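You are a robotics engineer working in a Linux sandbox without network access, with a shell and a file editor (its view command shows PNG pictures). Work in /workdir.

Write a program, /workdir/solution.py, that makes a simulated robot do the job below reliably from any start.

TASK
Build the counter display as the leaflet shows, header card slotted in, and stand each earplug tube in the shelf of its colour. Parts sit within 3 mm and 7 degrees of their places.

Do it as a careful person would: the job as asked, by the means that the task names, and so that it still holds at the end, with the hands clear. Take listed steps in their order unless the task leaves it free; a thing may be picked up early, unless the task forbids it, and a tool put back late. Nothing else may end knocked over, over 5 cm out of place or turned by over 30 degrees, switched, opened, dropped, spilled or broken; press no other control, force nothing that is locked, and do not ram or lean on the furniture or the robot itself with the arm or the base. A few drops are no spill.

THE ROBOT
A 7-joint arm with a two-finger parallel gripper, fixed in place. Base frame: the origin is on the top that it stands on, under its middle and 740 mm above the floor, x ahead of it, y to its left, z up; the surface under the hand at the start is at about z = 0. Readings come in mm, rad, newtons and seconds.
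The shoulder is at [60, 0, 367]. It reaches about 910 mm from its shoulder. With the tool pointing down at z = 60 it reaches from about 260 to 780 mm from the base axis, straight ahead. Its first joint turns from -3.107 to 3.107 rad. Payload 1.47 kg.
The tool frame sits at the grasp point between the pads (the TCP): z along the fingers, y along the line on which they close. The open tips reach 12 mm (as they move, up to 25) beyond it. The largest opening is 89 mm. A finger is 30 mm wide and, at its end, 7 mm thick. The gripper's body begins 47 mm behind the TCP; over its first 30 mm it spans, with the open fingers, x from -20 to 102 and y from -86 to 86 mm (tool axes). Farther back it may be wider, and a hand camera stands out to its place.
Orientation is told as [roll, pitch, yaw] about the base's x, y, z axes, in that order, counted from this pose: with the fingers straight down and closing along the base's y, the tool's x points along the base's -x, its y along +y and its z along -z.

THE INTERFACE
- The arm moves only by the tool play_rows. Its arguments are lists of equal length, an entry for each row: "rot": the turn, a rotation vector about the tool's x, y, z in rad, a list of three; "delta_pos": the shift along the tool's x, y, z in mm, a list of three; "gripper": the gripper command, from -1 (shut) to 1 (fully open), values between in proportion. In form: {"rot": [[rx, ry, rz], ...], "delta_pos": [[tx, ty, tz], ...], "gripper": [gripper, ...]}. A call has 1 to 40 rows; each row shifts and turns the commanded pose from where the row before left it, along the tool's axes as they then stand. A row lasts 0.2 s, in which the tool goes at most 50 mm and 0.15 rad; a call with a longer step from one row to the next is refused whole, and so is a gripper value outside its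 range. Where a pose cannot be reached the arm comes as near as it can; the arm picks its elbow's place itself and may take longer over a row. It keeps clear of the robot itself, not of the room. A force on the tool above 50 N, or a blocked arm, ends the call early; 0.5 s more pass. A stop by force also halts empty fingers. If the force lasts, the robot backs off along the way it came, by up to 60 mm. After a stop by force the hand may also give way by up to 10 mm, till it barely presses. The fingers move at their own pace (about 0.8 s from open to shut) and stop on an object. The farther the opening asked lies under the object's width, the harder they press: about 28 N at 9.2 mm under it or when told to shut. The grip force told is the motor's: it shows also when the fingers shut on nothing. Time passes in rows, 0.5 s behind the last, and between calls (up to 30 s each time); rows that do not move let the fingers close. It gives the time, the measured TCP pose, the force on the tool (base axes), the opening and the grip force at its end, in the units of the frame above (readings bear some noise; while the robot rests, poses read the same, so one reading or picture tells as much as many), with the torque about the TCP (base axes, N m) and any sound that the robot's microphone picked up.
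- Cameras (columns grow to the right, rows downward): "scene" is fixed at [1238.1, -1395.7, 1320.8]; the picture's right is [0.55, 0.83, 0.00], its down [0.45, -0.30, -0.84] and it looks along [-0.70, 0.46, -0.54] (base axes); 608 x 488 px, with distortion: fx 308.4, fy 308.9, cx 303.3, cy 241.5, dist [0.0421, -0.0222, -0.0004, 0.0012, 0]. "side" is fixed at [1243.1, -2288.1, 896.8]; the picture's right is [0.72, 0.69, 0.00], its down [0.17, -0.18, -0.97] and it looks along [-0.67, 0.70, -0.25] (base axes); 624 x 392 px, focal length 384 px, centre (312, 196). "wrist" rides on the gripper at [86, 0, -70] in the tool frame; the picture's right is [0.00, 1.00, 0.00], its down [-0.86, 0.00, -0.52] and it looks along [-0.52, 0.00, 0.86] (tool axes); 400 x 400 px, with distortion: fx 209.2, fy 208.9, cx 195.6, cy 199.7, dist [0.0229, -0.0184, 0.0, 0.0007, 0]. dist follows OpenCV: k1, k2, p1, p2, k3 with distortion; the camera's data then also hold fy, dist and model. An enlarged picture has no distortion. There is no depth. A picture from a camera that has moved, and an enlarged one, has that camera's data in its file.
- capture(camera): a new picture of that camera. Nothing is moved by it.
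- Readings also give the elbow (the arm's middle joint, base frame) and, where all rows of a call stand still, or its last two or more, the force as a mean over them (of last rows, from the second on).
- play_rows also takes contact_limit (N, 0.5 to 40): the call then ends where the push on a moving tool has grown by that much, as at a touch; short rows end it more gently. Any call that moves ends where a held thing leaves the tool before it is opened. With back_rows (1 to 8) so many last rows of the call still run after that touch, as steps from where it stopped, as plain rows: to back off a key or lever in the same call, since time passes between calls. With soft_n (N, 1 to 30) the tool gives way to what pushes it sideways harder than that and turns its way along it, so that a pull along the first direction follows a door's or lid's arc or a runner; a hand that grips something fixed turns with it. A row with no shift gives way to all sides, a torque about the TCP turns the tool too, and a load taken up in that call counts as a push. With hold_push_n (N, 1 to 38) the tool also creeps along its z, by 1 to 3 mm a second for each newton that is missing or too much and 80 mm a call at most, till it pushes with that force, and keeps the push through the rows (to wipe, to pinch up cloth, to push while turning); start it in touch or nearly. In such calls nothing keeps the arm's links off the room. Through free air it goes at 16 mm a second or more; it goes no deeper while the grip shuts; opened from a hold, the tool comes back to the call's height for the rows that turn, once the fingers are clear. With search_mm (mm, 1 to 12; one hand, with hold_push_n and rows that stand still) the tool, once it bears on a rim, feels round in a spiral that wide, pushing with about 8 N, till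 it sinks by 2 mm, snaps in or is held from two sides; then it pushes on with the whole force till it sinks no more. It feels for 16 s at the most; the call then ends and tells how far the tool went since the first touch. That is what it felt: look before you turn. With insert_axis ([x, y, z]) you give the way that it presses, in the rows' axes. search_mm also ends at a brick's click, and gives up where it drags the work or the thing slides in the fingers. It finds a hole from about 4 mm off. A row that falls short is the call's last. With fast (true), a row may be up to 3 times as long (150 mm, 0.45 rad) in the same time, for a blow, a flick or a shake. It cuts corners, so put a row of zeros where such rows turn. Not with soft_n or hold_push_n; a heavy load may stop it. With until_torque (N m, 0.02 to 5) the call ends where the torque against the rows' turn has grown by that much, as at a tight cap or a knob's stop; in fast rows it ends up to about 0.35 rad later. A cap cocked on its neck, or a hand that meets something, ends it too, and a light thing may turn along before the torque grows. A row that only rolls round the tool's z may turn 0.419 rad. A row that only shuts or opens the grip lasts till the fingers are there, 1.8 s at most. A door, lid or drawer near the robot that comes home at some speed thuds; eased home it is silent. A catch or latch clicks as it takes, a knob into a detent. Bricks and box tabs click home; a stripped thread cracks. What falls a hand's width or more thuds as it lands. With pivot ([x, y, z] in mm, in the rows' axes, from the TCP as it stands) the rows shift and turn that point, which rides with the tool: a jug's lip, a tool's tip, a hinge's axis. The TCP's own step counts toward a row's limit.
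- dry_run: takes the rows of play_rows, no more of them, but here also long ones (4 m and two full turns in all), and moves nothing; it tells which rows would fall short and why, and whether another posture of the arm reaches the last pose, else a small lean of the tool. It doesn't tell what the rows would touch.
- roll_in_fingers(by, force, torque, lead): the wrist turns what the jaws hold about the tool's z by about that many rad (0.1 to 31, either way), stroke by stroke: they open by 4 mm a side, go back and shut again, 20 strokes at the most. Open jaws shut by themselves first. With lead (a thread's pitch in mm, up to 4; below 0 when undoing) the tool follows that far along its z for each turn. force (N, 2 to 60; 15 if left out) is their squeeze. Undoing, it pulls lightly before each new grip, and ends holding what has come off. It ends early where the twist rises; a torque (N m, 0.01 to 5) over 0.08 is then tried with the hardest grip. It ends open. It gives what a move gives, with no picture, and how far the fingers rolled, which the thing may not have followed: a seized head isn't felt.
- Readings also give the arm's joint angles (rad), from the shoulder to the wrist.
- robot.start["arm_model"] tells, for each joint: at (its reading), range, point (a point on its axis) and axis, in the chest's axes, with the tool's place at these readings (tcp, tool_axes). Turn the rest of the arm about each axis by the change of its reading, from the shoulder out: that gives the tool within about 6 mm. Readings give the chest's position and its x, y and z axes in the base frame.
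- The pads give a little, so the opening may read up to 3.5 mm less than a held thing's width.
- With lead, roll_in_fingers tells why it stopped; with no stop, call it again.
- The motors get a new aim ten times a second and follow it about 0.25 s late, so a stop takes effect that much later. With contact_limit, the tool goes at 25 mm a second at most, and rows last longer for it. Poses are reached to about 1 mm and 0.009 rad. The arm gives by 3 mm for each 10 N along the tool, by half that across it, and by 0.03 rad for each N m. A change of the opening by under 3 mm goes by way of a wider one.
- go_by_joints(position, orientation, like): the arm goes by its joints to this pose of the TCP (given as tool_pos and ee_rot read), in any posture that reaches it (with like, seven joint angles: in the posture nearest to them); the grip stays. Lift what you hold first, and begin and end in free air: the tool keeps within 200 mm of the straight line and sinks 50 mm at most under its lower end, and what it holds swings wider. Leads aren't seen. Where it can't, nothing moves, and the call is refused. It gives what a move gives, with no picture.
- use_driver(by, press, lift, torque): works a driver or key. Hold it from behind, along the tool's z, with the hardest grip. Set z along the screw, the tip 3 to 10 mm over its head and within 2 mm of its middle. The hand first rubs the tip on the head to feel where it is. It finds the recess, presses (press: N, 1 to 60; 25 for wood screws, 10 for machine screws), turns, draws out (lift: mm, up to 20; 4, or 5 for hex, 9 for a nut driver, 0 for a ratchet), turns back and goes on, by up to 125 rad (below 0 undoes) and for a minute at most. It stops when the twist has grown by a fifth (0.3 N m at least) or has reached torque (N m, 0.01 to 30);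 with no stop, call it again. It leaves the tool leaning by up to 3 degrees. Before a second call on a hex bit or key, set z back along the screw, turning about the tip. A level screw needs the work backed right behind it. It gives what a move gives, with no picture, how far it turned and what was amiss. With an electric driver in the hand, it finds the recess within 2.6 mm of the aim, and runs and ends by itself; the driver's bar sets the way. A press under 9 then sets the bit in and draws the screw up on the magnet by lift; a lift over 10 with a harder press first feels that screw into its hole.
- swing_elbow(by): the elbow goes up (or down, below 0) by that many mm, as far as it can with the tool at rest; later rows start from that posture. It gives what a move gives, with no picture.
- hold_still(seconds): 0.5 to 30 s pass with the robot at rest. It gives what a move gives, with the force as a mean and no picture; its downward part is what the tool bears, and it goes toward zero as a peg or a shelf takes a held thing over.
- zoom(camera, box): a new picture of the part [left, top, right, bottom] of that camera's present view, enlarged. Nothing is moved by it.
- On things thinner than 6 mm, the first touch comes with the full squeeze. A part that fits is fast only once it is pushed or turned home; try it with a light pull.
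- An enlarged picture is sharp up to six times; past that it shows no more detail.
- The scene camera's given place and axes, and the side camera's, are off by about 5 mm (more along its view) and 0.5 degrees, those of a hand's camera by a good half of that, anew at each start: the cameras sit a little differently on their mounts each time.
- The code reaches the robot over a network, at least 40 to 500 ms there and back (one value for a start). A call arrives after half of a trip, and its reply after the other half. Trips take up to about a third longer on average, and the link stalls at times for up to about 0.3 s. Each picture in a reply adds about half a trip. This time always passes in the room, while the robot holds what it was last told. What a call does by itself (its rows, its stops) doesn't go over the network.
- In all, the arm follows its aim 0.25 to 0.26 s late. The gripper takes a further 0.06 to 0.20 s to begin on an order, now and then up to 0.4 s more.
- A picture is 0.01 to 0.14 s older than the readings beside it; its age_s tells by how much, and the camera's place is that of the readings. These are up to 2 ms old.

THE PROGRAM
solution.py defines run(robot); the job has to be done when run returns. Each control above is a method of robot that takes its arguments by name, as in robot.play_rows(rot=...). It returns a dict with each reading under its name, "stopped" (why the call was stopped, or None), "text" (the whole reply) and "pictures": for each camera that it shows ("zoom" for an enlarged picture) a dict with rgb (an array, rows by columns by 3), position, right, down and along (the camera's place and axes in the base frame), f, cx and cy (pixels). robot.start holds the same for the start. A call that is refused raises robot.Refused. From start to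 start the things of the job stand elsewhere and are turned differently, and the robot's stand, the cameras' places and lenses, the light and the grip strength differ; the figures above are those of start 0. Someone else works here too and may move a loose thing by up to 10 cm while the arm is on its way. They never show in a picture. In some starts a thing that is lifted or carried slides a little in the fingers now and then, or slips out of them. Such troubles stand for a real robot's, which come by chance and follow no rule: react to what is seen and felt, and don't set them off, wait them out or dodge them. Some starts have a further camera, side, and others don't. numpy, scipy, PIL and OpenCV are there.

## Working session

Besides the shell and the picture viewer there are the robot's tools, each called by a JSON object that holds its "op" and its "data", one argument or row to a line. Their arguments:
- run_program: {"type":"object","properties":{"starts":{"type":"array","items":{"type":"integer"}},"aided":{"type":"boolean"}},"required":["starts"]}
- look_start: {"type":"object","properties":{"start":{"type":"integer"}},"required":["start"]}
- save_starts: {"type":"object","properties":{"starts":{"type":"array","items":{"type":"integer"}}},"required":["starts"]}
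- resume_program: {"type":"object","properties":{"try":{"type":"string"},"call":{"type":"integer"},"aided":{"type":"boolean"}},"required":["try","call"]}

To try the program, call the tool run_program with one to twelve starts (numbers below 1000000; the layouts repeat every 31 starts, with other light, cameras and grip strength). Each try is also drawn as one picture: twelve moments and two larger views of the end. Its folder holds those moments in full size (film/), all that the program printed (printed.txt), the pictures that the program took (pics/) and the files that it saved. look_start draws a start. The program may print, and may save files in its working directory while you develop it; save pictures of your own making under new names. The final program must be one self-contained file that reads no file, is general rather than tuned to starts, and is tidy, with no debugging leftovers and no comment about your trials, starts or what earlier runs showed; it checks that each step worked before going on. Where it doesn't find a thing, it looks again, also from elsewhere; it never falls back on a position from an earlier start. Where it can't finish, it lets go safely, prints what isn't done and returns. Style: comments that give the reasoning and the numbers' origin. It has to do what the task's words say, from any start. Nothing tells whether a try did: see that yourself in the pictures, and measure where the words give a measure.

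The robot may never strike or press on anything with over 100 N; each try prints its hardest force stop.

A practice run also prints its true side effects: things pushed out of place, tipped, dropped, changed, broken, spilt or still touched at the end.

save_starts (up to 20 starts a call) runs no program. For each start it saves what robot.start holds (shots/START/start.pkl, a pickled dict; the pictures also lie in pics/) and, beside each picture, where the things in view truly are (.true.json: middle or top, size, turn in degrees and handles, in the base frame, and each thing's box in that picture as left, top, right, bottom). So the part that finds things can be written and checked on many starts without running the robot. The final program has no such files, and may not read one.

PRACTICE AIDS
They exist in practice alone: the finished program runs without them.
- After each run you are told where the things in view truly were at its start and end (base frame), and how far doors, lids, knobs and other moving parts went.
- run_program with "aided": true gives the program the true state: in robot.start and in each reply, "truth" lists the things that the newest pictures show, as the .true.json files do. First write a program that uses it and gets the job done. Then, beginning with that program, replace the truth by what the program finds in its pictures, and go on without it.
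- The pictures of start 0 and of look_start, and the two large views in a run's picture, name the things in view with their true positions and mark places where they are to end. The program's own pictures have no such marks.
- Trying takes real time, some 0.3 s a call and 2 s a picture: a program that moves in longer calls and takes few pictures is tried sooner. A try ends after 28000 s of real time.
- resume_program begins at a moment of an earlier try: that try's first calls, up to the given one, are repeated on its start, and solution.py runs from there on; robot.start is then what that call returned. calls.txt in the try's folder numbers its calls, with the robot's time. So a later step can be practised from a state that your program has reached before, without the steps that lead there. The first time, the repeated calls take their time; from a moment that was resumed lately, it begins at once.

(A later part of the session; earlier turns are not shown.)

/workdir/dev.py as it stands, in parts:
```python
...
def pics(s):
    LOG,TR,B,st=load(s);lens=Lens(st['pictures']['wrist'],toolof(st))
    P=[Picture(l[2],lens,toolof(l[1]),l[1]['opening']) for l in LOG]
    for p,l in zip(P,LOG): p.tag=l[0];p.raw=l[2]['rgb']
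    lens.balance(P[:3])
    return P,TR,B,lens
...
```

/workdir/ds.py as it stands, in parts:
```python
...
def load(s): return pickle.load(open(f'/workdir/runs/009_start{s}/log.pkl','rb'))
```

View /workdir/runs/025_start198/film.png

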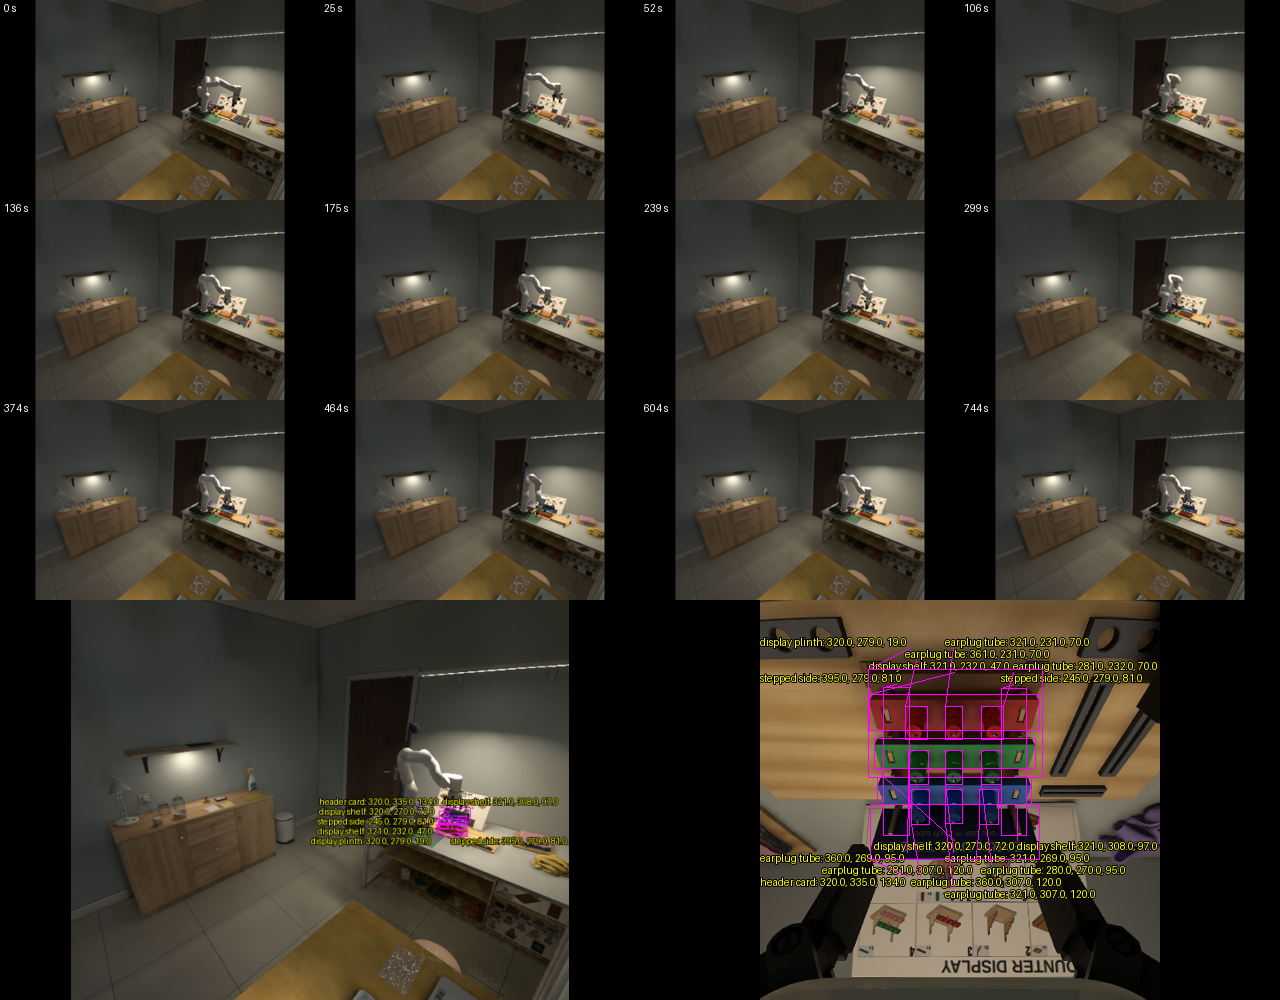

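```bash
cd /workdir && cat src/z_dev.py && tail -5 runs/023_start155/log.txt | cut -c1-300; python3 - <<'E'
import json,glob
f=sorted(glob.glob('/workdir/shots/*/pics/*.true.json'))[0]
d=json.load(open(f));print(f);print(str(d)[:900])
E
```

```text
# ---- development only ----
import pickle, time, traceback
SABOTAGE = []; MODE = ''
_run = run
def run(robot):
    rr = np.random.default_rng(int(robot.start['pictures']['wrist']['rgb'].sum()))
    if MODE == 'plates': SABOTAGE[:] = [(Side, rr.integers(2)), (Shelf, rr.integers(3)), (Card, 0)]
    log = open('log.txt', 'w'); PICS = []; state = {'stack': [], 'n': 0}
    np.set_printoptions(precision=1, suppress=True, linewidth=200)
    def say(*a):
        b = state.get('b')
        print(f"{b.arm.reply['t']:6.0f}" if b else '', *a, file=log, flush=True)
    def B(T):
        w = state['b'].world
        if T is None: return None
        L = inv(w.board) @ T
        return f"{L[:3,3]} tilt{np.degrees(np.arccos(np.clip(abs(L[2,2]),0,1))):.0f}{'v' if L[2,2]<0 else ''} yaw{np.degrees(np.arctan2(L[1,0],L[0,0])):.0f}"
    class R:
        start = robot.start; Refused = robot.Refused
        def __getattr__(s, n):
            def f(**k):
                try: r = getattr(robot, n)(**k)
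                except robot.Refused as e: say('   REFUSED', n, str(e)[:20], np.round(state['b'].arm.joints, 2).tolist(), np.round(k.get('like', 0), 2).tolist(), np.round(state['b'].arm.tool[:3,3]), np.round(k.get('position', 0))); raise
                state['n'] += 1
                if r.get('t', 0) > 3000: raise RuntimeError('too long')
                if n == 'zoom': state['zoom'] = r
                if 'hold_push_n' in k: say('    push', str(r['stopped'])[17:50], 'z', round(r['tool_pos'][2] - state['z'], 1), 'F', r['force'])
                elif (r.get('stopped') and 'as was asked' not in r['stopped']) or 'sound' in r['text']:
                    say('   ', n, {x: y for x, y in k.items() if x in ('contact_limit',)}, str(r.get('stopped'))[:110], r.get('sound', ''), 'op', r.get('opening'), 'F', r.get('force'))
                if 'tool_pos' in r: state['z'] = r['tool_pos'][2]
                return r
            return f
    def truth_of(T, th):
        kind = type(th).__name__
        tr = [t for t in state['zoom'].get('truth') or [] if kind.lower() in t['name']]
        if not tr or T is None: return ''
        c = apply(T, {'Tube': (0, 0, 3.5), 'Side': (0, 0, 65), 'Card': (0, 0, 40), 'Shelf': (0, 0, 0)}[kind])
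        t = min(tr, key=lambda t: np.linalg.norm(t['centre'] - c))
        return f"[err {(c - t['centre']) @ state['b'].world.board[:3,:3]} tilt {np.degrees(np.arccos(np.clip(T[2,2],-1,1))):.0f}/{t.get('tilt')}]"
    def wrap(cls, name, after=None, before=None):
        old = getattr(cls, name)
        def new(self, *a, **k):
            if isinstance(self, Scout): state['b'] = self
            x = before(self, *a, **k) if before else None
            state['stack'].append(name)
            try: r = old(self, *a, **k)
            finally: state['stack'].pop()
            if after: after(self, r, x, *a, **k)
            return r
        setattr(cls, name, new)
    def pic(s, p, x, *a, **k):
        z = state['zoom']; w = s.world; state['fit'] = None
        PICS.append(dict(tag='/'.join(state['stack']), data=z['pictures']['zoom'], tool=p.tool, opening=s.arm.opening, truth=z.get('truth'), t=s.arm.reply['t'], n=state['n'],
                         held=s.held and (w.parts + w.tubes).index(s.held), hold=s.held and s.hold.tool, mount=s.lens.mount, cast=s.lens.cast,
                         world=w and (w.board, w.plinth, w.leaflet, [(type(t).__name__, t.colour, t.pose, t.placed) for t in w.parts + w.tubes])))
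    wrap(Scout, 'picture', pic)
    wrap(EdgeSearch, 'best', lambda s, r, *a, **k: state.update(fit=r))
    g = globals(); oldplausible = g['plausible']
    def plausible2(search, seen):
        r = oldplausible(search, seen); state['fit'] = seen; thing = search.thing
        if not r or thing.colour not in COLOURS: say('  plausible', thing, r, fs(), f'{seen.score:.0f} col {coloured_share(search.pictures, thing, seen.pose, search.hiding):.2f}', B(seen.pose))
        return r
    g['plausible'] = plausible2
    def fs(): f = state.get('fit'); return f"#{len(PICS)-1} " + (f"{f.share:.2f}/{f.sought:.0f}" if f else '')
    for n in ('get_bearings', 'survey'): wrap(Scout, n)
    wrap(Builder, 'inspect'); wrap(Builder, 'put')
    wrap(Scout, 'look_closely', lambda s, r, x, t: say('  close', t, fs(), B(t.pose), truth_of(t.pose, t)))
    wrap(Scout, 'locate', lambda s, r, x, p: say('LOCATE', len(p), '; '.join(f"{t} {B(t.pose)}" for t in s.world.shelves + s.world.tubes if not t.placed)))
    def picked(s, r, x, thing, *a):
        say('  picked', s.arm.opening if s.held else 'NO')
        if s.held and SABOTAGE and isinstance(thing, SABOTAGE[0][0]):
            if SABOTAGE[0][1] > 0: SABOTAGE[0] = (SABOTAGE[0][0], SABOTAGE[0][1] - 1); return
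            SABOTAGE.pop(0); rng = np.random.default_rng(int(abs(s.world.board[0, 3]) * 1000)); a = s.arm
            spin = s.hold.width > 20
            a.move(shifted(a.aim, rng.uniform(0, 25) * EZ + rng.normal(0, 8, 3) * [1, 1, 0]) @ pose(axes=turn(rng.normal(0, 1, 3) * [.25 + .3 * spin, .1, .15])))
            a.holding = None; a.grip = 1.0; a.play([a.aim], rest=5); a.move(raised(a.aim, 60)); say('  SABOTAGE')
            raise Dropped('sabotage')
    def early(s, *a):
        if MODE == 'plates' and s.world.card.placed: raise RuntimeError('CARD DONE')
    wrap(Builder, 'pick', None, early)
    wrap(Builder, 'pick', picked,
         lambda s, t, gr, aside: say('PICK', t, B(t.pose), 'tool', B(gr.frame @ gr.approach), f"cost {gr.cost:.1f} open {gr.opening:.0f}", 'askew' * (not gr.hold.square), 'aside' * aside, 'call', state['n']))
    wrap(Builder, 'look_again', lambda s, r, x, t, f: say('  again', fs(), (r - f)[:3, 3], truth_of(r, t)))
    def inhand(s, r, x):
        T = s.arm.tool @ inv(s.hold.tool); E = s.arm.tool @ inv(x)
        say('  inhand', fs(), 'used', (T - E)[:3, 3] @ s.arm.tool[:3, :3], f"{np.degrees(gap(T,E)[1]):.1f}", 'op', s.arm.opening, truth_of(T, s.held))
    wrap(Builder, 'look_in_hand', inhand, lambda s: s.hold.tool)
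    wrap(Builder, 'choose_place', lambda s, r, x, **k: say('PUT', s.held, 'final' if r.final else 'spot', B(r.pose), 'tool', B(r.pose @ s.hold.tool), 'MISS%d' % s.misses if s.misses else ''))
    wrap(Builder, 'press_home', lambda s, r, x, tool: say(f'  home {x:.1f}', (s.arm.tool - tool)[:3, 3] @ s.world.board[:3, :3]), lambda s, tool: s.arm.tool[2, 3] - tool[2, 3])
    wrap(Builder, 'sits', lambda s, r, x, t: say('  sits', t, r, fs(), f"{apart(t, state['fit'].pose, t.pose):.1f}", truth_of(t.pose, t), 'plinth', B(s.world.plinth)[:16]))
    oldlocate = Scout.locate
    def locked(s, p):
        import fcntl, os
        while True:
            for k in range(3):
                fd = os.open(f'/tmp/locate{k}.lock', os.O_CREAT | os.O_RDWR, 0o666)
                try: fcntl.flock(fd, fcntl.LOCK_EX | (fcntl.LOCK_NB if k < 2 else 0)); break
                except OSError: os.close(fd)
            break
        state['fd'] = fd
        try: return oldlocate(s, p)
        finally: unlock()
    def unlock():
        import os
        if state.get('fd') is not None: os.close(state.pop('fd'))
    Scout.locate = locked
    oldprint = print
    def pr(*a, **k):
        if 'file' in k: return oldprint(*a, **k)
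        say('!!!!', *a)
        if not a[0].startswith('Trying'): oldprint(*a)
    g['print'] = pr
    t0 = time.process_time()
    try: _run(R())
    except Exception: traceback.print_exc(file=log); oldprint('CRASH', traceback.format_exc()[-80:])
    say('cpu', round(time.process_time() - t0), 'calls', state['n'], 'pics', len(PICS))
    pickle.dump(PICS, open('pics.pkl', 'wb')); log.close()
   747   sits red tube True #84 0.65/157 1.0 [err [1.1 0.2 0.2] tilt 0/0] plinth [0.2 0.5 0.1] ti
   748   sits red tube True #85 0.60/156 1.0 [err [1.1 0.  0.2] tilt 0/0] plinth [0.2 0.5 0.1] ti
   749   sits red tube True #86 0.64/157 0.8 [err [ 0.1 -0.6  0.2] tilt 0/0] plinth [0.2 0.5 0.1] ti
   749 !!!! The display is built and filled.
   749 cpu 157 calls 486 pics 87
/workdir/shots/0/pics/000_scene.true.json
{'time_s': 0.0, 'things': [{'name': 'stepped side', 'centre': [220.0, 230.0, 76.0], 'size': [5.0, 130.0, 130.0], 'yaw': 0.0, 'tilt': 0, 'foot_top_z': [11.0, 141.0], 'box': [408, 247, 425, 268]}, {'name': 'stepped side', 'centre': [300.0, 230.0, 76.0], 'size': [5.0, 130.0, 130.0], 'yaw': 0.0, 'tilt': 0, 'foot_top_z': [11.0, 141.0], 'box': [417, 253, 435, 274]}, {'name': 'display shelf', 'centre': [695.0, 260.0, 19.0], 'size': [180.0, 34.0, 15.0], 'yaw': 0.0, 'tilt': 0, 'foot_top_z': [11.0, 26.0], 'box': [467, 292, 500, 314]}, {'name': 'earplug tube', 'centre': [828.0, 170.0, 27.0], 'size': [18.0, 18.0, 54.0], 'yaw': -165.0, 'tilt': 0, 'foot_top_z': [0.0, 54.0], 'box': [494, 319, 501, 327]}, {'name': 'display shelf', 'centre': [647.0, 367.0, 19.0], 'size': [180.0, 34.0, 15.0], 'yaw': 178.0, 'tilt': 0, 'foot_top_z': [11.0, 26.0], 'box': [470, 282, 502, 302]}, {'name': 'earplug tube', 'centr
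```

```bash
cd /workdir && cat src/i_build.py
```

```text
# ---------------------------------------------------------------------------
# Handling the parts
# ---------------------------------------------------------------------------
# Where a thing is aimed beside its place, miss after miss: a spiral that leaves no
# point within 3.5 mm farther from an aim than the 1.5 mm that the chamfers take up.
PECKS = np.array([1.2 * np.sqrt(k) * turn(2.4 * k * EZ) @ EX for k in (0, *range(8))])


class Builder(Scout):
    def __init__(self, robot):
        super().__init__(robot)
        self.grasped = None  # how the held thing sat in the fingers when they closed
        self.aside = False  # whether the held thing is only to be put out of the way
        self.misses = 0     # how often it has not gone into its place
        self.stale = False  # whether something may have moved since the last survey
        self.doubted = []   # points at which a close look did not show what a survey had found

    def look_again(self, thing, frame):
        """The thing's pose from close by, just before the grasp: someone may have moved it."""
        picture, hiding = self.picture(apply(frame, thing.corners)), self.world.hiding(thing)
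        random, middle = np.random.default_rng(0), apply(frame, thing.marks.mean(0))
        spread = np.linspace(0, 1, 3000)[:, None]
        turns = spread * random.normal(0, 0.12, (3000, 1)) * EZ
        if isinstance(thing, Tube) and frame[2, 2] > 0.99:  # an upright tube looks the same however it is turned
            turns *= 0
        guesses = moved(frame, spread * random.normal(0, 14, (3000, 3)) * [1, 1, 0], turns, middle)
        seen = EdgeSearch([picture], thing, hiding).best(guesses, 3.0, FLAT)
        if seen.share > thing.sure and coloured_share([picture], thing, seen.pose, hiding) > 0.5:
            return seen.pose
        if seen.sought < 25 or any(np.linalg.norm(middle - point) < 6 for point in self.doubted):
            return frame
        self.doubted.append(middle)
        thing.lose()
        raise Failed(f"the {thing} is no longer where it was seen")

    def pick(self, thing, grasp, aside):
        """Takes the thing up, unless it turns out to lie so differently that the grasp needs planning anew."""
        arm, hold = self.arm, grasp.hold
        planned = grasp.frame @ grasp.approach
        self.world.failed.append(planned)
        arm.open_to(grasp.opening)
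        self.travel(backed(planned))
        # The camera lies between the fingers' planes, so a plate held by its faces shows only its edge.
        thing.pose = grasp.frame if hold.width < 6 else self.look_again(thing, grasp.frame)
        tool = thing.pose @ grasp.approach
        far, turned = gap(tool, planned)
        if far > 3 or turned > 0.08:  # more than the room that a planned grasp leaves
            self.world.failed.pop()
            return
        arm.jump(backed(tool, 30), arm.joints)
        arm.move(tool, step=5, contact_limit=5)  # 5 N is well above the readings' noise and harms nothing
        reached = gap(arm.tool, tool)[0] < 2.5
        if reached:  # the tips go down as they close: from a wide hold they would press on the table if they missed
            arm.open_to(hold.width - 15 if hold.width > 45 else 0)
        # The pads give, so the opening reads up to 3.5 mm less than the width.
        if not reached or not max(1.5, hold.width - 3.5) < arm.opening < hold.width + (1.5 if hold.square else 5):
            thing.lose()
            arm.open_to(grasp.opening)
            arm.move(backed(tool), step=15)
            raise Failed(f"the fingers did not get hold of the {thing}")
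        arm.grip = -1.0
        self.hold = hold._replace(tool=hold.tool @ pose((inv(tool) @ arm.tool)[:3, 3] * [1, 0, 1]))
        self.held, self.grasped, self.aside, self.misses, arm.holding = thing, self.hold, aside, 0, arm.opening
        heights = np.arange(LIFT, 140, 20)
        clear = self.room([raised(arm.aim, h) for h in heights], 3) > 2
        arm.move(raised(arm.aim, heights[clear.argmax()]), step=7)
        self.world.failed.pop()
        # Whatever leant on it has fallen.
        self.stale |= any(thing.boxes.clearance([thing.pose], other.boxes.at(other.pose), 3)[0] < 2
                          for other in self.world.loose() if other is not thing)

    def note_drop(self):
        """The search for what has slipped out begins under the hand."""
        thing, T, self.held = self.held, self.arm.tool @ inv(self.hold.tool), None
        thing.pose = raised(T, self.world.height_at(T[:3, 3]) - apply(T, thing.corners)[:, 2].min())
        thing.lose()

    def look_in_hand(self):
        """Measures how the thing sits in the fingers.

        When the grip fails for a moment, the thing falls a little and swings between the pads."""
        thing, tool, random, count = self.held, self.arm.tool, np.random.default_rng(0), 30000
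        edgeways = self.hold.width < 6
        if self.arm.opening > self.hold.width + 1.5:  # it has rolled and wedges the fingers apart
            self.hold = self.hold._replace(square=False)
        if edgeways and thing is self.world.card:
            return
        expected, grip, closing = tool @ inv(self.hold.tool), apply(tool, (0, 0, 12)), tool[:3, 1]
        down = unit(closing[2] * closing - EZ)
        # Where the pads grip only a narrow strip, it can also roll about that.
        strip, rolls = (tool[:3, 0], 0.0) if edgeways or isinstance(thing, Tube) else (expected[:3, 0], 1.0)
        swing, roll = random.standard_cauchy((2, count, 1))
        shifts = random.exponential(6, (count, 1)) * down + np.cross(random.laplace(0, 2, (count, 3)), closing)
        guesses = moved(expected, shifts, thing.swing * swing * closing + 0.04 * rolls * roll * strip,
                        grip + random.normal(0, 7, (count, 3)))
        guesses[0] = expected
        pads = apply(tool, grid((-14, -5, 5, 14), [0], tip_reach(self.hold.width) - np.array([0, 15]))).reshape(-1, 3)

        def unlikeliness(poses):
            motions = poses @ inv(expected)
            turned, shift = np.linalg.norm(turn_of(motions), axis=1), placed(motions, grip[None])[:, 0] - grip
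            fall = np.maximum(shift @ down, 0)
            stray = np.linalg.norm(shift - np.outer(fall, down), axis=1) / (1 + 8 * turned)
            outside = np.maximum(thing.boxes.distance(placed(inv(poses), pads)).min((1, 2)), 0)
            # A side that is held edgeways hangs straight under the pads already, and so can't swing far.
            return (3 * np.log1p(turned / 0.03) + edgeways * (turned / 0.12) ** 2 + 1.5 * np.log1p(fall / 2)
                    + 3 * np.log1p(stray ** 2) + (shift @ closing / 0.6) ** 2 + outside ** 2)

        edges, dark = thing.edges, NOTHING
        if edgeways:  # only the short edges across a side's steps tell anything, and none between the fingers
            edges = edges[np.abs(edges[:, 3]) > 0.9] * np.append(np.ones(14), 2).astype(np.float32)
            dark = Boxes.of((-15, 15, -5, 5, -70, tip_reach(5))).at(tool)
        points = placed(guesses[:12], edges[:, :3]).reshape(-1, 3)
        picture = self.picture(points[(points - grip) @ tool[:3, 0] > 0] if edgeways else points)
        axes = np.column_stack([strip, closing, np.cross(strip, closing)])
        search = EdgeSearch([picture], thing, dark, edges)
        seen = search.best(guesses, 2.0, (1, 0.3, 1, rolls, 1, 0), axes, unlikeliness)
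        error = 1.5 if isinstance(thing, Tube) else 2.5  # of the measurement, at the thing's ends
        if apart(thing, seen.pose, expected) > error:
            self.hold = self.hold._replace(tool=inv(seen.pose) @ tool)

    def choose_place(self, final=True):
        """The thing's seat, else a free spot; if it can't be laid down properly, it is lowered as it hangs."""
        thing, world = self.held, self.world
        hanging = lies(thing, TOOL_DOWN @ self.hold.tool[:3, :3].T, 30)
        ways = LIES[type(thing)] + hanging if final else hanging
        seats = world.seats(thing) if final and not self.aside else None
        place, _ = world.best_place(thing, self.hold, seats, lambda: world.spots(thing, ways), world.solids(thing))
        if place is None:
            raise Failed(f"there is no place for the {thing} as it is held")
        return place

    def put(self, place):
        """Sets the held thing down there, unless it has slid so far that the place has to be chosen anew."""
        arm, thing, world, before = self.arm, self.held, self.world, self.hold.tool
        world.failed.append(place.pose @ before)
        clear = thing.depth + thing.unseen_slide + 12
        # It hovers 8 mm to the front if that keeps it farther from the posts.
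        hovers = [shifted(place.pose @ before, world.board[:3, :3] @ (0, y, clear + 18)) for y in (0, -8)]
        self.travel(hovers[(self.room(hovers, 10) + 20 * arm.kinematics.inverse(hovers)[1]).argmax()])
        self.look_in_hand()
        far, turned = gap(before, self.hold.tool)
        if far > 4 or turned > 0.08 or (place.final and not self.hold.square):  # the hand may no longer have room
            world.failed.pop()
            return
        tool = shifted(place.pose @ self.hold.tool, world.board[:3, :3] @ PECKS[self.misses % len(PECKS)])
        above = raised(tool, clear)
        arm.jump(above, arm.joints)
        touched = arm.move(raised(tool, -10), step=3, contact_limit=4)  # aimed 10 mm too deep, so that touch ends it
        # If it stops early wherever it is aimed, it may have slid unseen: the inspection will tell.
        within = place.within + thing.unseen_slide * (self.misses >= len(PECKS))
        if within < np.inf and not (touched and -6 < self.press_home(tool) < within):
            if arm.tool[2, 3] < tool[2, 3]:  # it hangs higher than the picture seemed to show
                self.hold = self.grasped
            arm.move(raised(arm.aim, max(0, above[2, 3] + 18 - arm.aim[2, 3])), step=7)
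            self.check_display([self.picture()])
            self.misses += 1
            if self.misses % len(PECKS) == 0:
                raise Failed(f"the {thing} did not go into its place")
            world.failed.pop()
            return
        world.failed.pop()
        self.let_go(place.pose)
        if place.final:
            thing.placed = True
            self.inspect(thing)
        else:  # it may roll, turn or topple
            thing.lose()
            thing.put_downs += 1
            self.stale = True

    def set_down_here(self):
        """Where no place can be reached, the held thing is lowered till it touches whatever is under it."""
        self.arm.move(raised(self.arm.aim, -self.arm.aim[2, 3]), step=5, contact_limit=4)
        self.let_go(self.arm.tool @ inv(self.hold.tool))

    def press_home(self, tool):
        """A push takes the thing over the chamfers.  Tells how far above its place it stays."""
        arm = self.arm
        left = arm.tool[2, 3] - tool[2, 3]
        while left > 1.2:
            arm.play([arm.aim], rest=5, hold_push_n=12, insert_axis=(-EZ @ arm.aim[:3, :3]).tolist())
            arm.play([], rest=1)
            before, left = left, arm.tool[2, 3] - tool[2, 3]
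            if before - left < 4.5:  # the arm's own give is 3.6 mm
                break
        return left

    def let_go(self, T):
        """The fingers open as wide as there is room for, and draw back along themselves."""
        arm, thing, width = self.arm, self.held, self.hold.width
        hand = hand_boxes(min(width + SLACKS[0], FULL_OPENING))
        roomy = hand.clearance([raised(arm.aim, 2)], self.world.solids(thing), 3)[0] > 2
        thing.pose, self.held = T, None
        arm.open_to(width + SLACKS[not roomy])
        arm.move(backed(raised(arm.aim, 1), 30), step=8)
        arm.move(backed(arm.aim, BACK_OFF - 30))

    def check_display(self, pictures):
        """The plinth has play between its corner blocks and the shelves on their tabs: measures them anew."""
        world = self.world
        carried = self.moving_boxes().at(self.arm.tool) if self.held else NOTHING
        self.check_plinth(pictures, world.hiding(self.held) + carried)
        for shelf in world.shelves:
            if shelf.placed:
                seen = EdgeSearch(pictures, shelf, world.hiding(shelf, self.held) + carried).best(shelf.pose, 1.5, FLAT)
                if seen.share > shelf.sure and seen.sought > 200 and apart(shelf, seen.pose, world.seat(shelf)) < 3.5:
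                    motion = seen.pose @ inv(shelf.pose)
                    for thing in [shelf] + world.tubes:
                        if thing.placed and thing.colour == shelf.colour:
                            thing.pose = motion @ thing.pose

    def inspect(self, *things):
        """Looks at the display from the front and confirms that these things sit as they should."""
        world = self.world
        self.arm.open_to(FULL_OPENING)
        pictures = self.views(world.board, [((0, -160, 280), (0, 0, 70))],
                              around=apply(world.board, np.vstack([block(-150, 150, -130, 0, 11, 20), (0, 57, 150)])))
        if not pictures:
            raise Failed("the hand can't get in front of the display")
        self.check_display(pictures)
        for thing in [thing for thing in things if not self.sits(thing)]:
            seat = thing.pose
            self.look_closely(thing)
            if thing.pose is None or apart(thing, thing.pose, seat) > 4:
                thing.placed = False
            else:
                thing.pose = seat
        if amiss := [thing for thing in things if not thing.placed]:
            raise Failed(f"the {amiss[0]} does not sit in its place")

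    def sits(self, thing):
        """Whether its edges show at its seat: within the task's 3 mm and the picture's own error."""
        picture = self.picture(apply(thing.pose, thing.corners))
        seen = EdgeSearch([picture], thing, self.world.hiding(thing)).best(thing.pose, 2.0, FLAT)
        return seen.share > 0.55 * thing.sure and apart(thing, seen.pose, thing.pose) < 5
```

```bash
cd /workdir && ls start0/pics; python3 - <<'E'
import json,glob
d=json.load(open('/workdir/shots/0/pics/000_scene.true.json'));print(d.keys());print({k for t in d['things'] for k in t});print({t['name'] for t in d['things']})
E
cat src/e_parts.py
```

```text
000_scene.json
000_scene.png
000_side.json
000_side.png
000_wrist.json
000_wrist.png
dict_keys(['time_s', 'things'])
{'box', 'centre', 'yaw', 'size', 'tilt', 'name', 'foot_top_z'}
{'earplug tube', 'display leaflet', 'display board', 'display plinth', 'display shelf', 'header card', 'stepped side'}
# ---------------------------------------------------------------------------
# The parts.  Sizes are measured from close-up pictures of them.  The board's frame has
# its origin on the table under the plinth's middle, x to the right and y to the leaflet.
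# ---------------------------------------------------------------------------
COLOURS = ("red", "green", "blue")
BOARD_TOP, PLINTH_TOP, SLOT_FLOOR = 11.0, 27.0, 16.0
SLOT_X = 75.0                                     # of the plinth's, the shelves' and the card's slots
STEPS = ((-46.0, 24.0), (-8.0, 49.0), (30.0, 74.0))  # a side's tabs (y) and the steps under them (z)
FORK_Y, FORK_FLOOR, NOTCH_TOP = 57.0, 100.0, 22.0
HOLES_X, HOLE_DEPTH, HOLE_RADIUS = (-40.0, 0.0, 40.0), 12.0, 9.8
SHELF_HALF = np.array([90.0, 17.0, 7.5])
TUBE_RADIUS, TUBE_HALF, TUBE_SEAM = 9.0, 23.5, 10.5
SIDE_HOLDERS_X, CARD_HOLDER = (-170.0, -250.0), (-210.0, 112.0)


def block(*span):
    return Boxes.of(span).corners()[0]


def prism(outline, low, high):
    return np.array([(x, y, z) for x, y in outline for z in (low, high)])


def circle(radius, count=24):
    angles = np.arange(count) * 2 * np.pi / count
    return radius * np.column_stack([np.cos(angles), np.sin(angles)])


SHELF_OUTLINE = np.array([circle(3, 12)[(3 * k + i) % 12] + corner * (SHELF_HALF[:2] - 3)
                          for k, corner in enumerate(((1, 1), (-1, 1), (-1, -1), (1, -1))) for i in range(4)])
BOARD = (-340, 340, -140, 140, 0, BOARD_TOP)
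RACKS = ((110.5, 321, -126.4, -94, BOARD_TOP, 21.6), (-299.7, -131.2, -126.4, -94, BOARD_TOP, 21.6))
HOLDERS = tuple((x - 12, x + 12, -73, 73, BOARD_TOP, 21) for x in SIDE_HOLDERS_X) + (
    (-260, -158, 102, 123, BOARD_TOP, 23),)
PLINTH = (-95, 95, -80, 80, BOARD_TOP, PLINTH_TOP)
FITTINGS = Boxes.of(*RACKS, *HOLDERS, PLINTH, (-105, 105, -90, 90, BOARD_TOP, 19))
BOARD_SHAPES = [("warm", block(*BOARD[:4], BOARD_TOP - 0.1, BOARD_TOP))] + [("cold", block(*r)) for r in RACKS]
# The slots' mouths: the plinth's, then the holders'.
SLOTS = Boxes.of(*[(x - 3.7, x + 3.7, -66.3, 66.3, top - 0.6, top - 0.5)
                   for top, places in ((PLINTH_TOP, (-SLOT_X, SLOT_X)), (21, SIDE_HOLDERS_X)) for x in places])
PLINTH_SHAPES = [("brown", block(*PLINTH))] + [("dark", mouth) for mouth in SLOTS.corners()[:2]]
ROBOT_BOXES = (Boxes.of((-150, 139, -134, 217, 0, 104), (8, 112, -52, 52, 104, 430))  # its plate, column and mast
               + Boxes.of((-30, 30, -30, 30, 104, 950)).at(level(*MAST, 0)))
TABLE = Boxes.of((-1500, 1500, -1500, 1500, -100, 0))
WALL = Boxes.of((-900, 900, 390, 490, 0, 1200))  # the hand has no business behind the leaflet

# The leaflet's frame: origin where its sheet, leaning back by 30 degrees, would meet the table.
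SHEET = pose(axes=turn(EX * np.pi / 3))
LEAFLET_BOXES = Boxes.of((-211, 211, 4, 306, -8, 0)).at(SHEET) + Boxes.of((-211, 211, 5, 197, 0, 6))
DRAWINGS = [apply(SHEET, prism(outline, -0.1, 0)) for outline in (
    ((60, 17), (141, 17), (141, 86), (60, 86)),                            # the display from above
    ((-137, 37), (-93, 17), (-64, 39), (-68, 77), (-114, 93), (-121, 68)),  # the finished display
    ((-197, 220), (-140, 197), (-105, 224), (-162, 249)))]                 # the plinth
STEP_DRAWINGS = apply(SHEET, block(-205, 205, 100, 280, -0.1, 0))
DRAWN_ROWS = (31.5, 48.0, 64.5)  # of the three shelves in the view from above, front to back


class Thing:
    """A loose part: its pose is None while it isn't known; `last` is where it was known to be before that.

    boxes, corners, edges: its solid, its convex hull and its edges.
    marks: a few points that tell its poses apart; inside: points that show its colour.
    sway: the lever (mm) with which a turn about each of its axes shows.
    depth: how far it goes down from where it may first touch the display.
    seated_within: how far above its place it may seem when it is in; caught on a rim, it stays higher."""
    swing = 0.06     # by about how much it turns when it slides in the fingers
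    steepest = 0.85  # the most that the tool may lean when it sets the thing in
    sure = 0.3       # the share of its edges that shows when it is there; a wrong place gives half of that
    faint = 0.21     # the same for the small pictures of a survey
    unseen_slide = 0.0

    def __init__(self, colour):
        self.colour, self.pose, self.last, self.placed = colour, None, None, False
        self.put_downs = 0

    def lose(self):
        self.last = self.last if self.pose is None else self.pose
        self.pose, self.placed = None, False

    def alike(self, T):
        """The poses that can't be told from T."""
        return T[None]

    def lookalikes(self, T):
        """The poses that only a close look tells from T."""
        return [T]

    def __str__(self):
        return f"{self.colour} {type(self).__name__.lower()}"


class Side(Thing):
    """Origin in the middle of its foot, x across its thickness, y towards the post."""
    boxes = Boxes.of(*[(-2.5, 2.5, y - 19, 65, 0, z) for y, z in STEPS],
                     *[(-2.5, 2.5, y - 8, y + 8, z, z + 14) for y, z in STEPS], (-2.5, 2.5, 49, 65, 74, 130))
    corners = prism(((-65, 0), (65, 0), (65, 130), (49, 130), (-65, 33)), -2.5, 2.5)[:, [2, 0, 1]]
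    edges = plate([(-65, 0), (65, 0), (65, 130), (59, 130), (59, 100), (55, 100), (55, 130), (49, 130)] + [
        (y + dy, z + dz) for y, z in STEPS[::-1]
        for dy, dz in ((19, 0), (8, 0), (8, 12), (6, 14), (-6, 14), (-8, 12), (-8, 0), (-19, 0))],
        2.5, 2.5, np.array([EY, EZ, EX]))
    marks, sway = np.array([(0, -65, 0), (0, 65, 0), (0, 57, 130.0)]), np.array([80, 65, 65])
    inside = np.array([(0, y, z) for y in np.linspace(-55, 55, 8) for z in (8, 30 + 0.5 * y)])
    normal, depth, seated_within, steepest = EX, PLINTH_TOP - SLOT_FLOOR, 4.0, 1.25
    faint = 0.14  # it is wood on wood


class Card(Thing):
    """Origin in the middle of its foot, the print facing -y."""
    boxes = Boxes.of((-95, 95, -1.5, 1.5, 10, 80), (-50, 50, -1.5, 1.5, 0, 10))
    corners = prism(((-95, 10), (-50, 0), (50, 0), (95, 10), (95, 80), (-95, 80)), -1.5, 1.5)[:, [0, 2, 1]]
    edges = plate([(x * way, z) for way in (1, -1) for x, z in (
        (50, 0), (50, 10), (72, 10), (72, 22), (78, 22), (78, 10), (95, 10), (95, 80))[::way]],
        1.5, 4.0, np.array([EX, EZ, -EY]))
    marks, sway = np.array([(-95, 0, 60), (95, 0, 60), (0, 0, 0.0)]), np.array([40, 95, 95])
    inside = grid(np.linspace(-80, 80, 9), [0], (18, 26, 72, 76)).reshape(-1, 3)  # between the lines of print
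    normal, depth, seated_within = EY, 40.0, 3.5
    unseen_slide = 23.0  # the hand's camera sees it edgeways, and can't tell how far down it hangs

    def __str__(self):
        return "header card"


class Shelf(Thing):
    """Origin in its middle, x along it, the holes facing +z."""
    boxes = Boxes([np.eye(4)], [SHELF_HALF])
    corners = prism(SHELF_OUTLINE, -SHELF_HALF[2], SHELF_HALF[2])
    edges = np.vstack([plate(SHELF_OUTLINE, SHELF_HALF[2], 3.0)]
                      + [rim(circle(HOLE_RADIUS) + (x, 0), SHELF_HALF[2] - 1, (90, 90)) for x in HOLES_X])
    marks, sway = np.array([(-90, 0, -10), (90, 0, -10), (0, 0, 20.0)]), np.array([17, 90, 90])
    inside = grid(np.linspace(-86, 86, 9), (-13, 0, 13), [SHELF_HALF[2] - 1]).reshape(-1, 3)
    depth, seated_within = 14.0, 2.5
    length, rests = EX, (0.0, 0.0, 0.0, np.pi / 2)  # its long axis; turns about y in which a search by colour begins

    def alike(self, T):
        return np.array([T, T @ pose(axes=turn(EZ * np.pi))])

    def lookalikes(self, T):
        """A coloured strip may be any of its long faces, level or rolled."""
        return [T @ pose(axes=turn(EX * i * np.pi / 8)) for i in range(16)]


class Tube(Thing):
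    """Origin in the middle of its body, z towards the cap with its ring."""
    boxes = (Boxes([level(0, 0, i * np.pi / 3) for i in range(3)], [(8.5, 4.9, TUBE_HALF)] * 3)  # a hexagon
             + Boxes.of((-4, 4, -4, 4, TUBE_HALF, TUBE_HALF + 7)))
    corners = prism(circle(TUBE_RADIUS), -TUBE_HALF, TUBE_HALF)
    edges = np.vstack([uprights(circle(TUBE_RADIUS), -22.5, 22.2),
                       rim(circle(8.0), -23.5, (-90, -45)), rim(circle(TUBE_RADIUS), -22.5, (-45, 0), (1, 1)),
                       rim(circle(7.5), 23.7, (90, 45)), rim(circle(TUBE_RADIUS), 22.2, (45, 0), (1, 1)),
                       *[rim(circle(TUBE_RADIUS), TUBE_SEAM + z, (0, 0)) for z in (-0.6, 0.6)]])
    marks, sway = np.outer((-TUBE_HALF, TUBE_HALF), EZ), np.array([20, 20, np.inf])
    inside = np.vstack([prism(circle(6.5, 4), -20, 20), prism(circle(6.5, 4), -7, 7), prism([(0, 0)], -14, 14)])
    depth, seated_within, sure, faint, swing = HOLE_DEPTH, 5.0, 0.4, 0.28, 0.25
    length, rests = EZ, (0.0, 0.0, 0.9, np.pi / 2)

    def alike(self, T):
        """Turned about its axis; if it leans or lies, beginning where its y is level."""
        first = np.arctan2(T[2, 1], T[2, 0]) if abs(T[2, 2]) < 0.98 else 0.0
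        return np.array([T @ pose(axes=turn(EZ * (first + i * np.pi / 12))) for i in range(24)])

    def lookalikes(self, T):
        """Its cap may be at either end, but it can't stand on the ring."""
        return [guess for guess in (T, T @ pose(axes=turn(EX * np.pi))) if guess[2, 2] > -0.8]
```

```bash
cd /workdir && cat > t.py <<'E'
import pickle,glob,numpy as np
np.set_printoptions(precision=2,suppress=True,linewidth=170)
E={}
for f in sorted(glob.glob('runs/02[23]*/pics.pkl')+glob.glob('runs/016*/pics.pkl')):
    L=pickle.load(open(f,'rb'))
    if not all(t[3] for t in L[-1]['world'][3]): continue
    tr=[d['truth'] for d in L if d['tag'].endswith('inspect') and d['truth'] and sum('tube' in t['name'] and t['centre'][2]>60 for t in d['truth'])==9 and any('plinth' in t['name'] for t in d['truth'])]
    if not tr: continue
    tr=tr[-1];pl=[t for t in tr if 'plinth' in t['name']][0];a=np.radians(pl['yaw'])
    b=L[-1]['world'][0];a0=np.arctan2(b[1,0],b[0,0])
    if abs((a-a0+np.pi)%(2*np.pi)-np.pi)>1: a+=np.pi
    R=np.array([[np.cos(a),-np.sin(a)],[np.sin(a),np.cos(a)]]);row=[]
    for t in tr:
        p=(np.array(t['centre'])-pl['centre'])[:2]@R;z=t['centre'][2];n=t['name'].split()[-1]
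        if n=='side': e=p-(75*np.sign(p[0]),0)
        elif n=='shelf': e=p-(0,-46+38*round((z-47)/25))
        elif n=='tube': e=p-(40*round(p[0]/40),-46+38*round((z-70)/25))
        elif n=='card': e=p-(0,57)
        else: continue
        E.setdefault(n,[]).append([*e,t.get('tilt',0)]);row.append(np.hypot(*e))
    print(f[5:17],round(np.degrees(a)),'max %.1f'%max(row))
for n,e in E.items():
    e=np.array(e);print(n,len(e),'mean',e.mean(0),'sd',e.std(0),'min',e.min(0),'max',e.max(0))
E
python3 t.py
```

```text
016_start107 -45 max 1.7
016_start112 -90 max 2.2
016_start120 0 max 2.2
016_start121 -45 max 2.4
016_start63/ 0 max 2.2
016_start67/ -45 max 2.0
016_start68/ -90 max 2.2
016_start80/ 0 max 2.2
016_start82/ -90 max 1.0
022_start150 -45 max 1.8
022_start151 0 max 2.2
022_start153 0 max 2.0
022_start156 0 max 1.4
022_start161 -90 max 2.8
022_start162 -45 max 2.2
022_start173 0 max 2.2
022_start174 -90 max 1.4
022_start175 -90 max 2.0
023_start155 0 max 2.2
023_start157 -45 max 2.6
023_start158 0 max 2.2
023_start159 -45 max 2.3
023_start160 -45 max 2.7
023_start163 -45 max 2.2
023_start164 0 max 2.2
023_start165 -45 max 2.1
023_start166 -90 max 2.2
023_start169 -45 max 2.5
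side 56 mean [ 0.09 -0.35  0.  ] sd [0.28 0.48 0.  ] min [-0.66 -1.    0.  ] max [1. 1. 0.]
shelf 84 mean [ 0.32 -0.67  0.  ] sd [0.57 0.52 0.  ] min [-1.   -1.38  0.  ] max [1.41 1.   0.  ]
tube 252 mean [ 0.4 -1.2  0. ] sd [0.73 0.87 0.  ] min [-2.   -2.61  0.  ] max [2.43 2.16 0.  ]
card 28 mean [-0.15 -0.65  0.  ] sd [0.62 0.45 0.  ] min [-1.   -1.14  0.  ] max [1. 0. 0.]
```

```bash
cd /workdir && grep -h -A9 "PUT" runs/023_start155/log.txt | cut -c1-170 | sed -n 1,62p
```

```text
   121 PUT wood side final [75.   0.2 16.1] tilt0 yaw-0 tool [75.  17.  96.5] tilt0v yaw-90 
   126   inhand #18 0.45/140 used [0. 0. 0.] 0.0 op 4.6 [err [0.1 0.6 0.2] tilt 0/0]
   129     push  z -8.4 F [-3.5, -2.4, 11.3]
   132   home 8.2 [ 1.6  0.9 -0.2]
   142   sits wood side True #20 0.33/729 1.3 [err [-1.2 -1.4  0.1] tilt 0/0] plinth [-0.1 -0.6  0.1]
   142 PICK wood side [-250.   -0.   11.] tilt0 yaw-0 tool [-250.    17.    91.6] tilt0v yaw-90 cost 0.0 open 18   call 90
   159   picked 5.0
   159 PUT wood side final [-75.1  -0.7  16.1] tilt0 yaw0 tool [-75.1  16.   96.1] tilt0v yaw-90 
   163   inhand #21 0.47/140 used [0. 0. 0.] 0.0 op 5.0 [err [-0.1 -0.1  0. ] tilt 0/0]
   167   home -0.3 [ 0.2 -0.3 -0.3]
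   176   sits wood side True #23 0.35/727 0.9 [err [ 0.5 -0.4  0.1] tilt 0/0] plinth [ 0.6 -1.3  0.1]
   176 PICK red shelf [225.6  30.3  18.5] tilt0 yaw180 tool [225.6  30.3  38.4] tilt0v yaw-0 cost 0.0 open 47   call 114
   189   again #24 0.45/540 [ 0.1 -0.2  0. ] [err [ 0.6  0.2 -0.5] tilt 0/0]
   195   picked 34.1
   195 PUT red shelf final [  0.7 -47.3  47.6] tilt0 yaw0 tool [  0.9 -47.3  67.5] tilt0v yaw0 
   202   inhand #25 0.42/390 used [0. 0. 0.] 0.0 op 34.1 [err [ 0.5  0.3 -0.3] tilt 0/0]
   206   home -1.3 [ 0.6  0.3 -1.3]
   216   sits red shelf True #27 0.42/793 1.1 [err [ 0.  -1.7  0.6] tilt 0/0] plinth [ 0.2 -1.3  0.1]
   216 PICK green shelf [177.7 137.5  18.5] tilt0 yaw178 tool [177.7 137.5  38.4] tilt0v yaw178 cost 0.0 open 47   call 140
   232   again #28 0.45/541 [-0.7 -0.8  0. ] [err [-0.1 -0.2 -0.5] tilt 0/0]
   239   picked 34.0
   239 PUT green shelf final [ 0.2 -9.3 72.6] tilt0 yaw0 tool [ 0.4 -9.3 93.1] tilt0v yaw0 
   246   inhand #29 0.43/404 used [0. 0. 0.] 0.0 op 34.0 [err [ 0.4 -0.4  0. ] tilt 0/0]
   251   home -1.2 [-0.1 -0.3 -1.2]
   260   sits green shelf True #31 0.50/778 1.4 [err [ 0.1 -0.6  0.6] tilt 0/0] plinth [ 0.3 -1.   0.1]
   260 PICK blue shelf [225.5 -39.9  18.5] tilt0 yaw-180 tool [225.5 -39.9  38.4] tilt0v yaw0 cost 0.0 open 47   call 166
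   273   again #32 0.46/539 [-0.   0.1  0. ] [err [ 0.3  0.3 -0.5] tilt 0/0]
   279   picked 34.0
   279 PUT blue shelf final [ 0.2 29.  97.6] tilt0 yaw0 tool [  0.8  29.  117.8] tilt0v yaw0 
   287   inhand #33 0.46/387 used [0. 0. 0.] 0.0 op 34.0 [err [ 0.5 -0.1  0.3] tilt 0/0]
   291   home -1.0 [-0.2  0.2 -1. ]
   301   sits blue shelf True #35 0.44/762 0.7 [err [ 0.3 -0.4  0.6] tilt 0/0] plinth [ 0.4 -1.   0.1]
   301 PICK header card [-210.  112.   11.] tilt0 yaw-0 tool [-210.   112.    91.5] tilt0v yaw-0 cost 0.0 open 16   call 192
   316   picked 2.9
   316 PUT header card final [ 0.2 56.  94.1] tilt0 yaw0 tool [  0.5  56.  175.2] tilt0v yaw0 
   320   inhand #35 0.44/762 used [0. 0. 0.] 0.0 op 2.9 [err [208.  -54.8 175.3] tilt 0/0]
   327   home -0.2 [ 0.5  0.7 -0.2]
   337   sits header card True #37 0.46/413 1.4 [err [ 0.4 -0.9  0.1] tilt 0/0] plinth [ 0.6 -1.   0.1]
   337 PICK blue tube [ 320.5 -175.6   23.5] tilt0 yaw-88 tool [ 318.3 -177.    48. ] tilt11v yaw-148 cost 0.1 open 31   call 213
   351   again #38 0.73/188 [ 0.6 -0.8  0. ] [err [ 0.  -0.3 -0. ] tilt 0/0]
   358   picked 18.0
   358 PUT blue tube final [  0.2  28.8 116.6] tilt0 yaw-89 tool [  0.2  27.7 141.6] tilt11v yaw-89 
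   363   inhand #39 0.60/149 used [0. 0. 0.] 0.0 op 18.0 [err [-0.2 -0.5 -0.3] tilt 0/0]
   367   home -0.2 [ 0.8  0.2 -0.2]
   376   sits blue tube True #41 0.64/149 0.5 [err [-0.4  0.   0.1] tilt 0/0] plinth [ 0.4 -1.1  0.1]
   376 PICK blue tube [ 367.6 -172.3   23.5] tilt0 yaw-53 tool [ 362.6 -171.6   48.5] tilt23v yaw-8 cost 1.2 open 31   call 238
   392   again #42 0.50/163 [-0.9  0.3  0. ] [err [-0.4  0.2 -0. ] tilt 0/0]
   399   picked 18.0
   399 PUT blue tube final [-39.4  27.6 116.6] tilt0 yaw90 tool [-39.3  22.9 142.7] tilt23v yaw90 
   404   inhand #43 0.46/168 used [0. 0. 0.] 0.0 op 18.0 [err [ 0.3 -0.7  0.2] tilt 0/0]
   409   home -0.3 [ 0.5 -0.2 -0.3]
   419   sits blue tube True #45 0.56/159 0.8 [err [-0.5 -0.4  0.2] tilt 0/0] plinth [ 0.3 -0.8  0.1]
   419 PICK blue tube [ -82.8 -165.3    9. ] tilt90v yaw-170 tool [ -83.4 -187.7   29. ] tilt56v yaw88 cost 3.5 open 31   call 263
   428   again #46 0.57/176 [-0.3  0.2  0. ] [err [-0.3  0.6 -0. ] tilt 90/90]
   434   picked 17.4
   434 PUT blue tube final [ 40.5  28.3 116.6] tilt0 yaw-74 tool [ 45.8   9.3 139.2] tilt34v yaw-74 
   444   inhand #47 0.56/109 used [0. 0. 0.] 0.0 op 17.4 [err [-0.  -0.8 -0.3] tilt 0/0]
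   448   home -0.3 [ 0.3 -0.1 -0.3]
   458   sits blue tube True #49 0.61/150 1.3 [err [-1.1 -1.5  0.2] tilt 0/0] plinth [ 0.2 -0.1  0.1]
   458 PICK green tube [ 240.8 -166.5   23.5] tilt0 yaw33 tool [ 240.8 -166.5   48. ] tilt0v yaw-42 cost 0.2 open 31   call 289
   473   again #50 0.69/193 [0.2 0.3 0. ] [err [0.5 0.1 0. ] tilt 0/0]
   479   picked 17.8
```

```bash
cd /workdir && cat > t.py <<'E'
import pickle,glob,numpy as np
np.set_printoptions(precision=2,suppress=True,linewidth=170)
A=[]
for f in sorted(glob.glob('runs/02[23]*/pics.pkl')):
    L=pickle.load(open(f,'rb'));G={}
    for d in L:
        if not d['world'] or not d['truth']: continue
        pl=[t for t in d['truth'] if 'plinth' in t['name']]
        if not pl: continue
        b,P,_,th=d['world'];n=sum(t[3] for t in th)
        if d['tag'].endswith('sits') or n==0:
            G.setdefault(0 if n==0 else 1 if n<=2 else 2 if n<=6 else 3,[]).append(((P[:3,3]-pl[0]['centre'])@b[:3,:3])[:2])
    r=np.array([np.mean(G.get(k,[[np.nan]*2]),0) for k in range(4)]);A.append(r)
    print(f[5:17],r.ravel())
print('mean',np.nanmean(A,0).ravel(),'sd',np.nanstd(A,0).ravel())
E
python3 t.py; grep -n "def check_plinth" -A22 src/h_work.py; grep -n "def seat" -A16 src/g_plan.py; grep -n "def fit_shapes\|def refine\|def fit" src/*.py
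```

```text
022_start145 [-5.15 -0.88 -0.38 -0.6  -0.55 -0.68   nan   nan]
022_start150 [-0.1   1.2   0.16 -0.88  0.23 -1.16 -0.27 -0.8 ]
022_start151 [ 0.21  0.69  0.07 -1.04  0.05 -0.82 -0.06 -0.97]
022_start153 [-1.78  0.67  0.36 -0.67  0.01 -0.74  0.17 -0.92]
022_start156 [-5.98  0.89  0.09 -0.44 -0.28 -0.68 -0.44 -0.44]
022_start161 [ 0.39 -1.45  0.1  -0.82 -0.18 -0.84 -0.   -1.1 ]
022_start162 [ 0.93 -0.77  0.67 -0.58  0.43 -0.75  0.05 -0.36]
022_start173 [-2.57 -3.06  0.38 -0.63  0.42 -0.41  0.46 -0.49]
022_start174 [-2.23 -1.37  0.17  0.1   0.28  0.1  -0.1  -0.49]
022_start175 [ 1.11  0.29 -0.08  0.3  -0.4  -0.03 -0.55 -0.32]
023_start155 [-0.04 -1.36  0.16 -0.86  0.3  -0.97  0.23 -0.73]
023_start157 [-3.28 -0.36  0.22 -0.68  0.23 -1.07  0.09 -1.19]
023_start158 [ 4.08 -0.25  0.25 -0.63  0.22 -1.06  0.34 -0.64]
023_start159 [-2.15  1.87  0.32 -0.41  0.43 -0.48 -0.06 -0.68]
023_start160 [-1.15 -3.85  0.58 -0.08  0.47 -0.75  0.74 -0.96]
023_start163 [ 0.79  0.89  0.69 -0.84  0.3  -0.8  -0.13 -0.54]
023_start164 [-1.29  1.78 -0.12 -0.69  0.31 -0.71  0.09 -0.92]
023_start165 [-5.17  0.6  -0.41 -0.56 -0.51 -0.94 -0.45 -0.73]
023_start166 [-0.16 -0.16 -0.4   0.44 -0.18  0.25 -0.88  0.04]
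023_start169 [-1.43  1.53  0.35 -0.38  0.01 -0.22 -0.03 -0.52]
mean [-1.25 -0.16  0.16 -0.5   0.08 -0.64 -0.04 -0.67] sd [2.37 1.49 0.31 0.39 0.32 0.38 0.37 0.3 ]
248:    def check_plinth(self, pictures, hiding, noise=0.0):
249-        """The board can slide on the table, and the plinth has some play between its corner blocks."""
250-        world, leeway = self.world, (3, 3, 0.1, 1e-4, 1e-4, 0.01)
251-        board = fit(pictures, BOARD_SHAPES, world.board, leeway, (5, 3, 1.5), hiding)
252-        plinth = fit(pictures, PLINTH_SHAPES, world.plinth, leeway, (5, 3, 1.5), hiding)
253-        world.shift(board.pose if board.share > 0.5 and gap(board.pose, world.board)[0] > noise + 1 else world.board,
254-                    plinth.pose if plinth.share > 0.4 and gap(plinth.pose, world.plinth)[0] > noise else world.plinth)
255-
256-
245:    def seat(self, part):
246-        """Where a side, a shelf or the card belongs, by the leaflet."""
247-        if part is self.card:
248-            return self.plinth @ level(0, FORK_Y, 0, SLOT_FLOOR + FORK_FLOOR - NOTCH_TOP)
249-        if part in self.sides:
250-            return self.plinth @ level((SLOT_X, -SLOT_X)[self.sides.index(part)], 0, 0, SLOT_FLOOR)
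251-        y, z = STEPS[self.shelves.index(part)]
252-        return self.plinth @ level(0, y, 0, SLOT_FLOOR + z + SHELF_HALF[2])
253-
254:    def seats(self, thing):
255-        """All free poses in which the thing is in its place, and what each costs."""
256-        if thing in self.tubes:
257-            shelf = next(shelf for shelf in self.shelves if shelf.colour == thing.colour)
258-            seats = [shelf.pose @ pose((x, 0, SHELF_HALF[2] - HOLE_DEPTH + TUBE_HALF)) for x in HOLES_X]
259-        else:
260-            seats = [self.seat(part) for part in (self.sides if thing in self.sides else [thing])]
261-        others = [other.pose for other in self.parts + self.tubes
262-                  if type(other) is type(thing) and other is not thing and other.pose is not None]
263-        free = [seat for seat in seats if all(gap(seat, T)[0] > 15 for T in others)]
264-        seats = np.reshape([thing.alike(seat) for seat in free], (-1, 4, 4))
265-        # The harder place is filled first: the farther slot, and the hole that would be left between two tubes.
266-        if thing in self.sides:
267-            ease = -np.linalg.norm(seats[:, :2, 3], axis=1) / 50
268-        else:
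269-            ease = np.abs(apply(inv(self.plinth), seats[:, :3, 3])[:, 0]) / 60
270-        return seats, ease - ease.min(initial=np.inf)
src/d_vision.py:163:def fit(pictures, shapes, guess, leeway, reaches=(6, 3, 1.5), hiding=NOTHING, lens_leeway=None, spacing=2.0):
```

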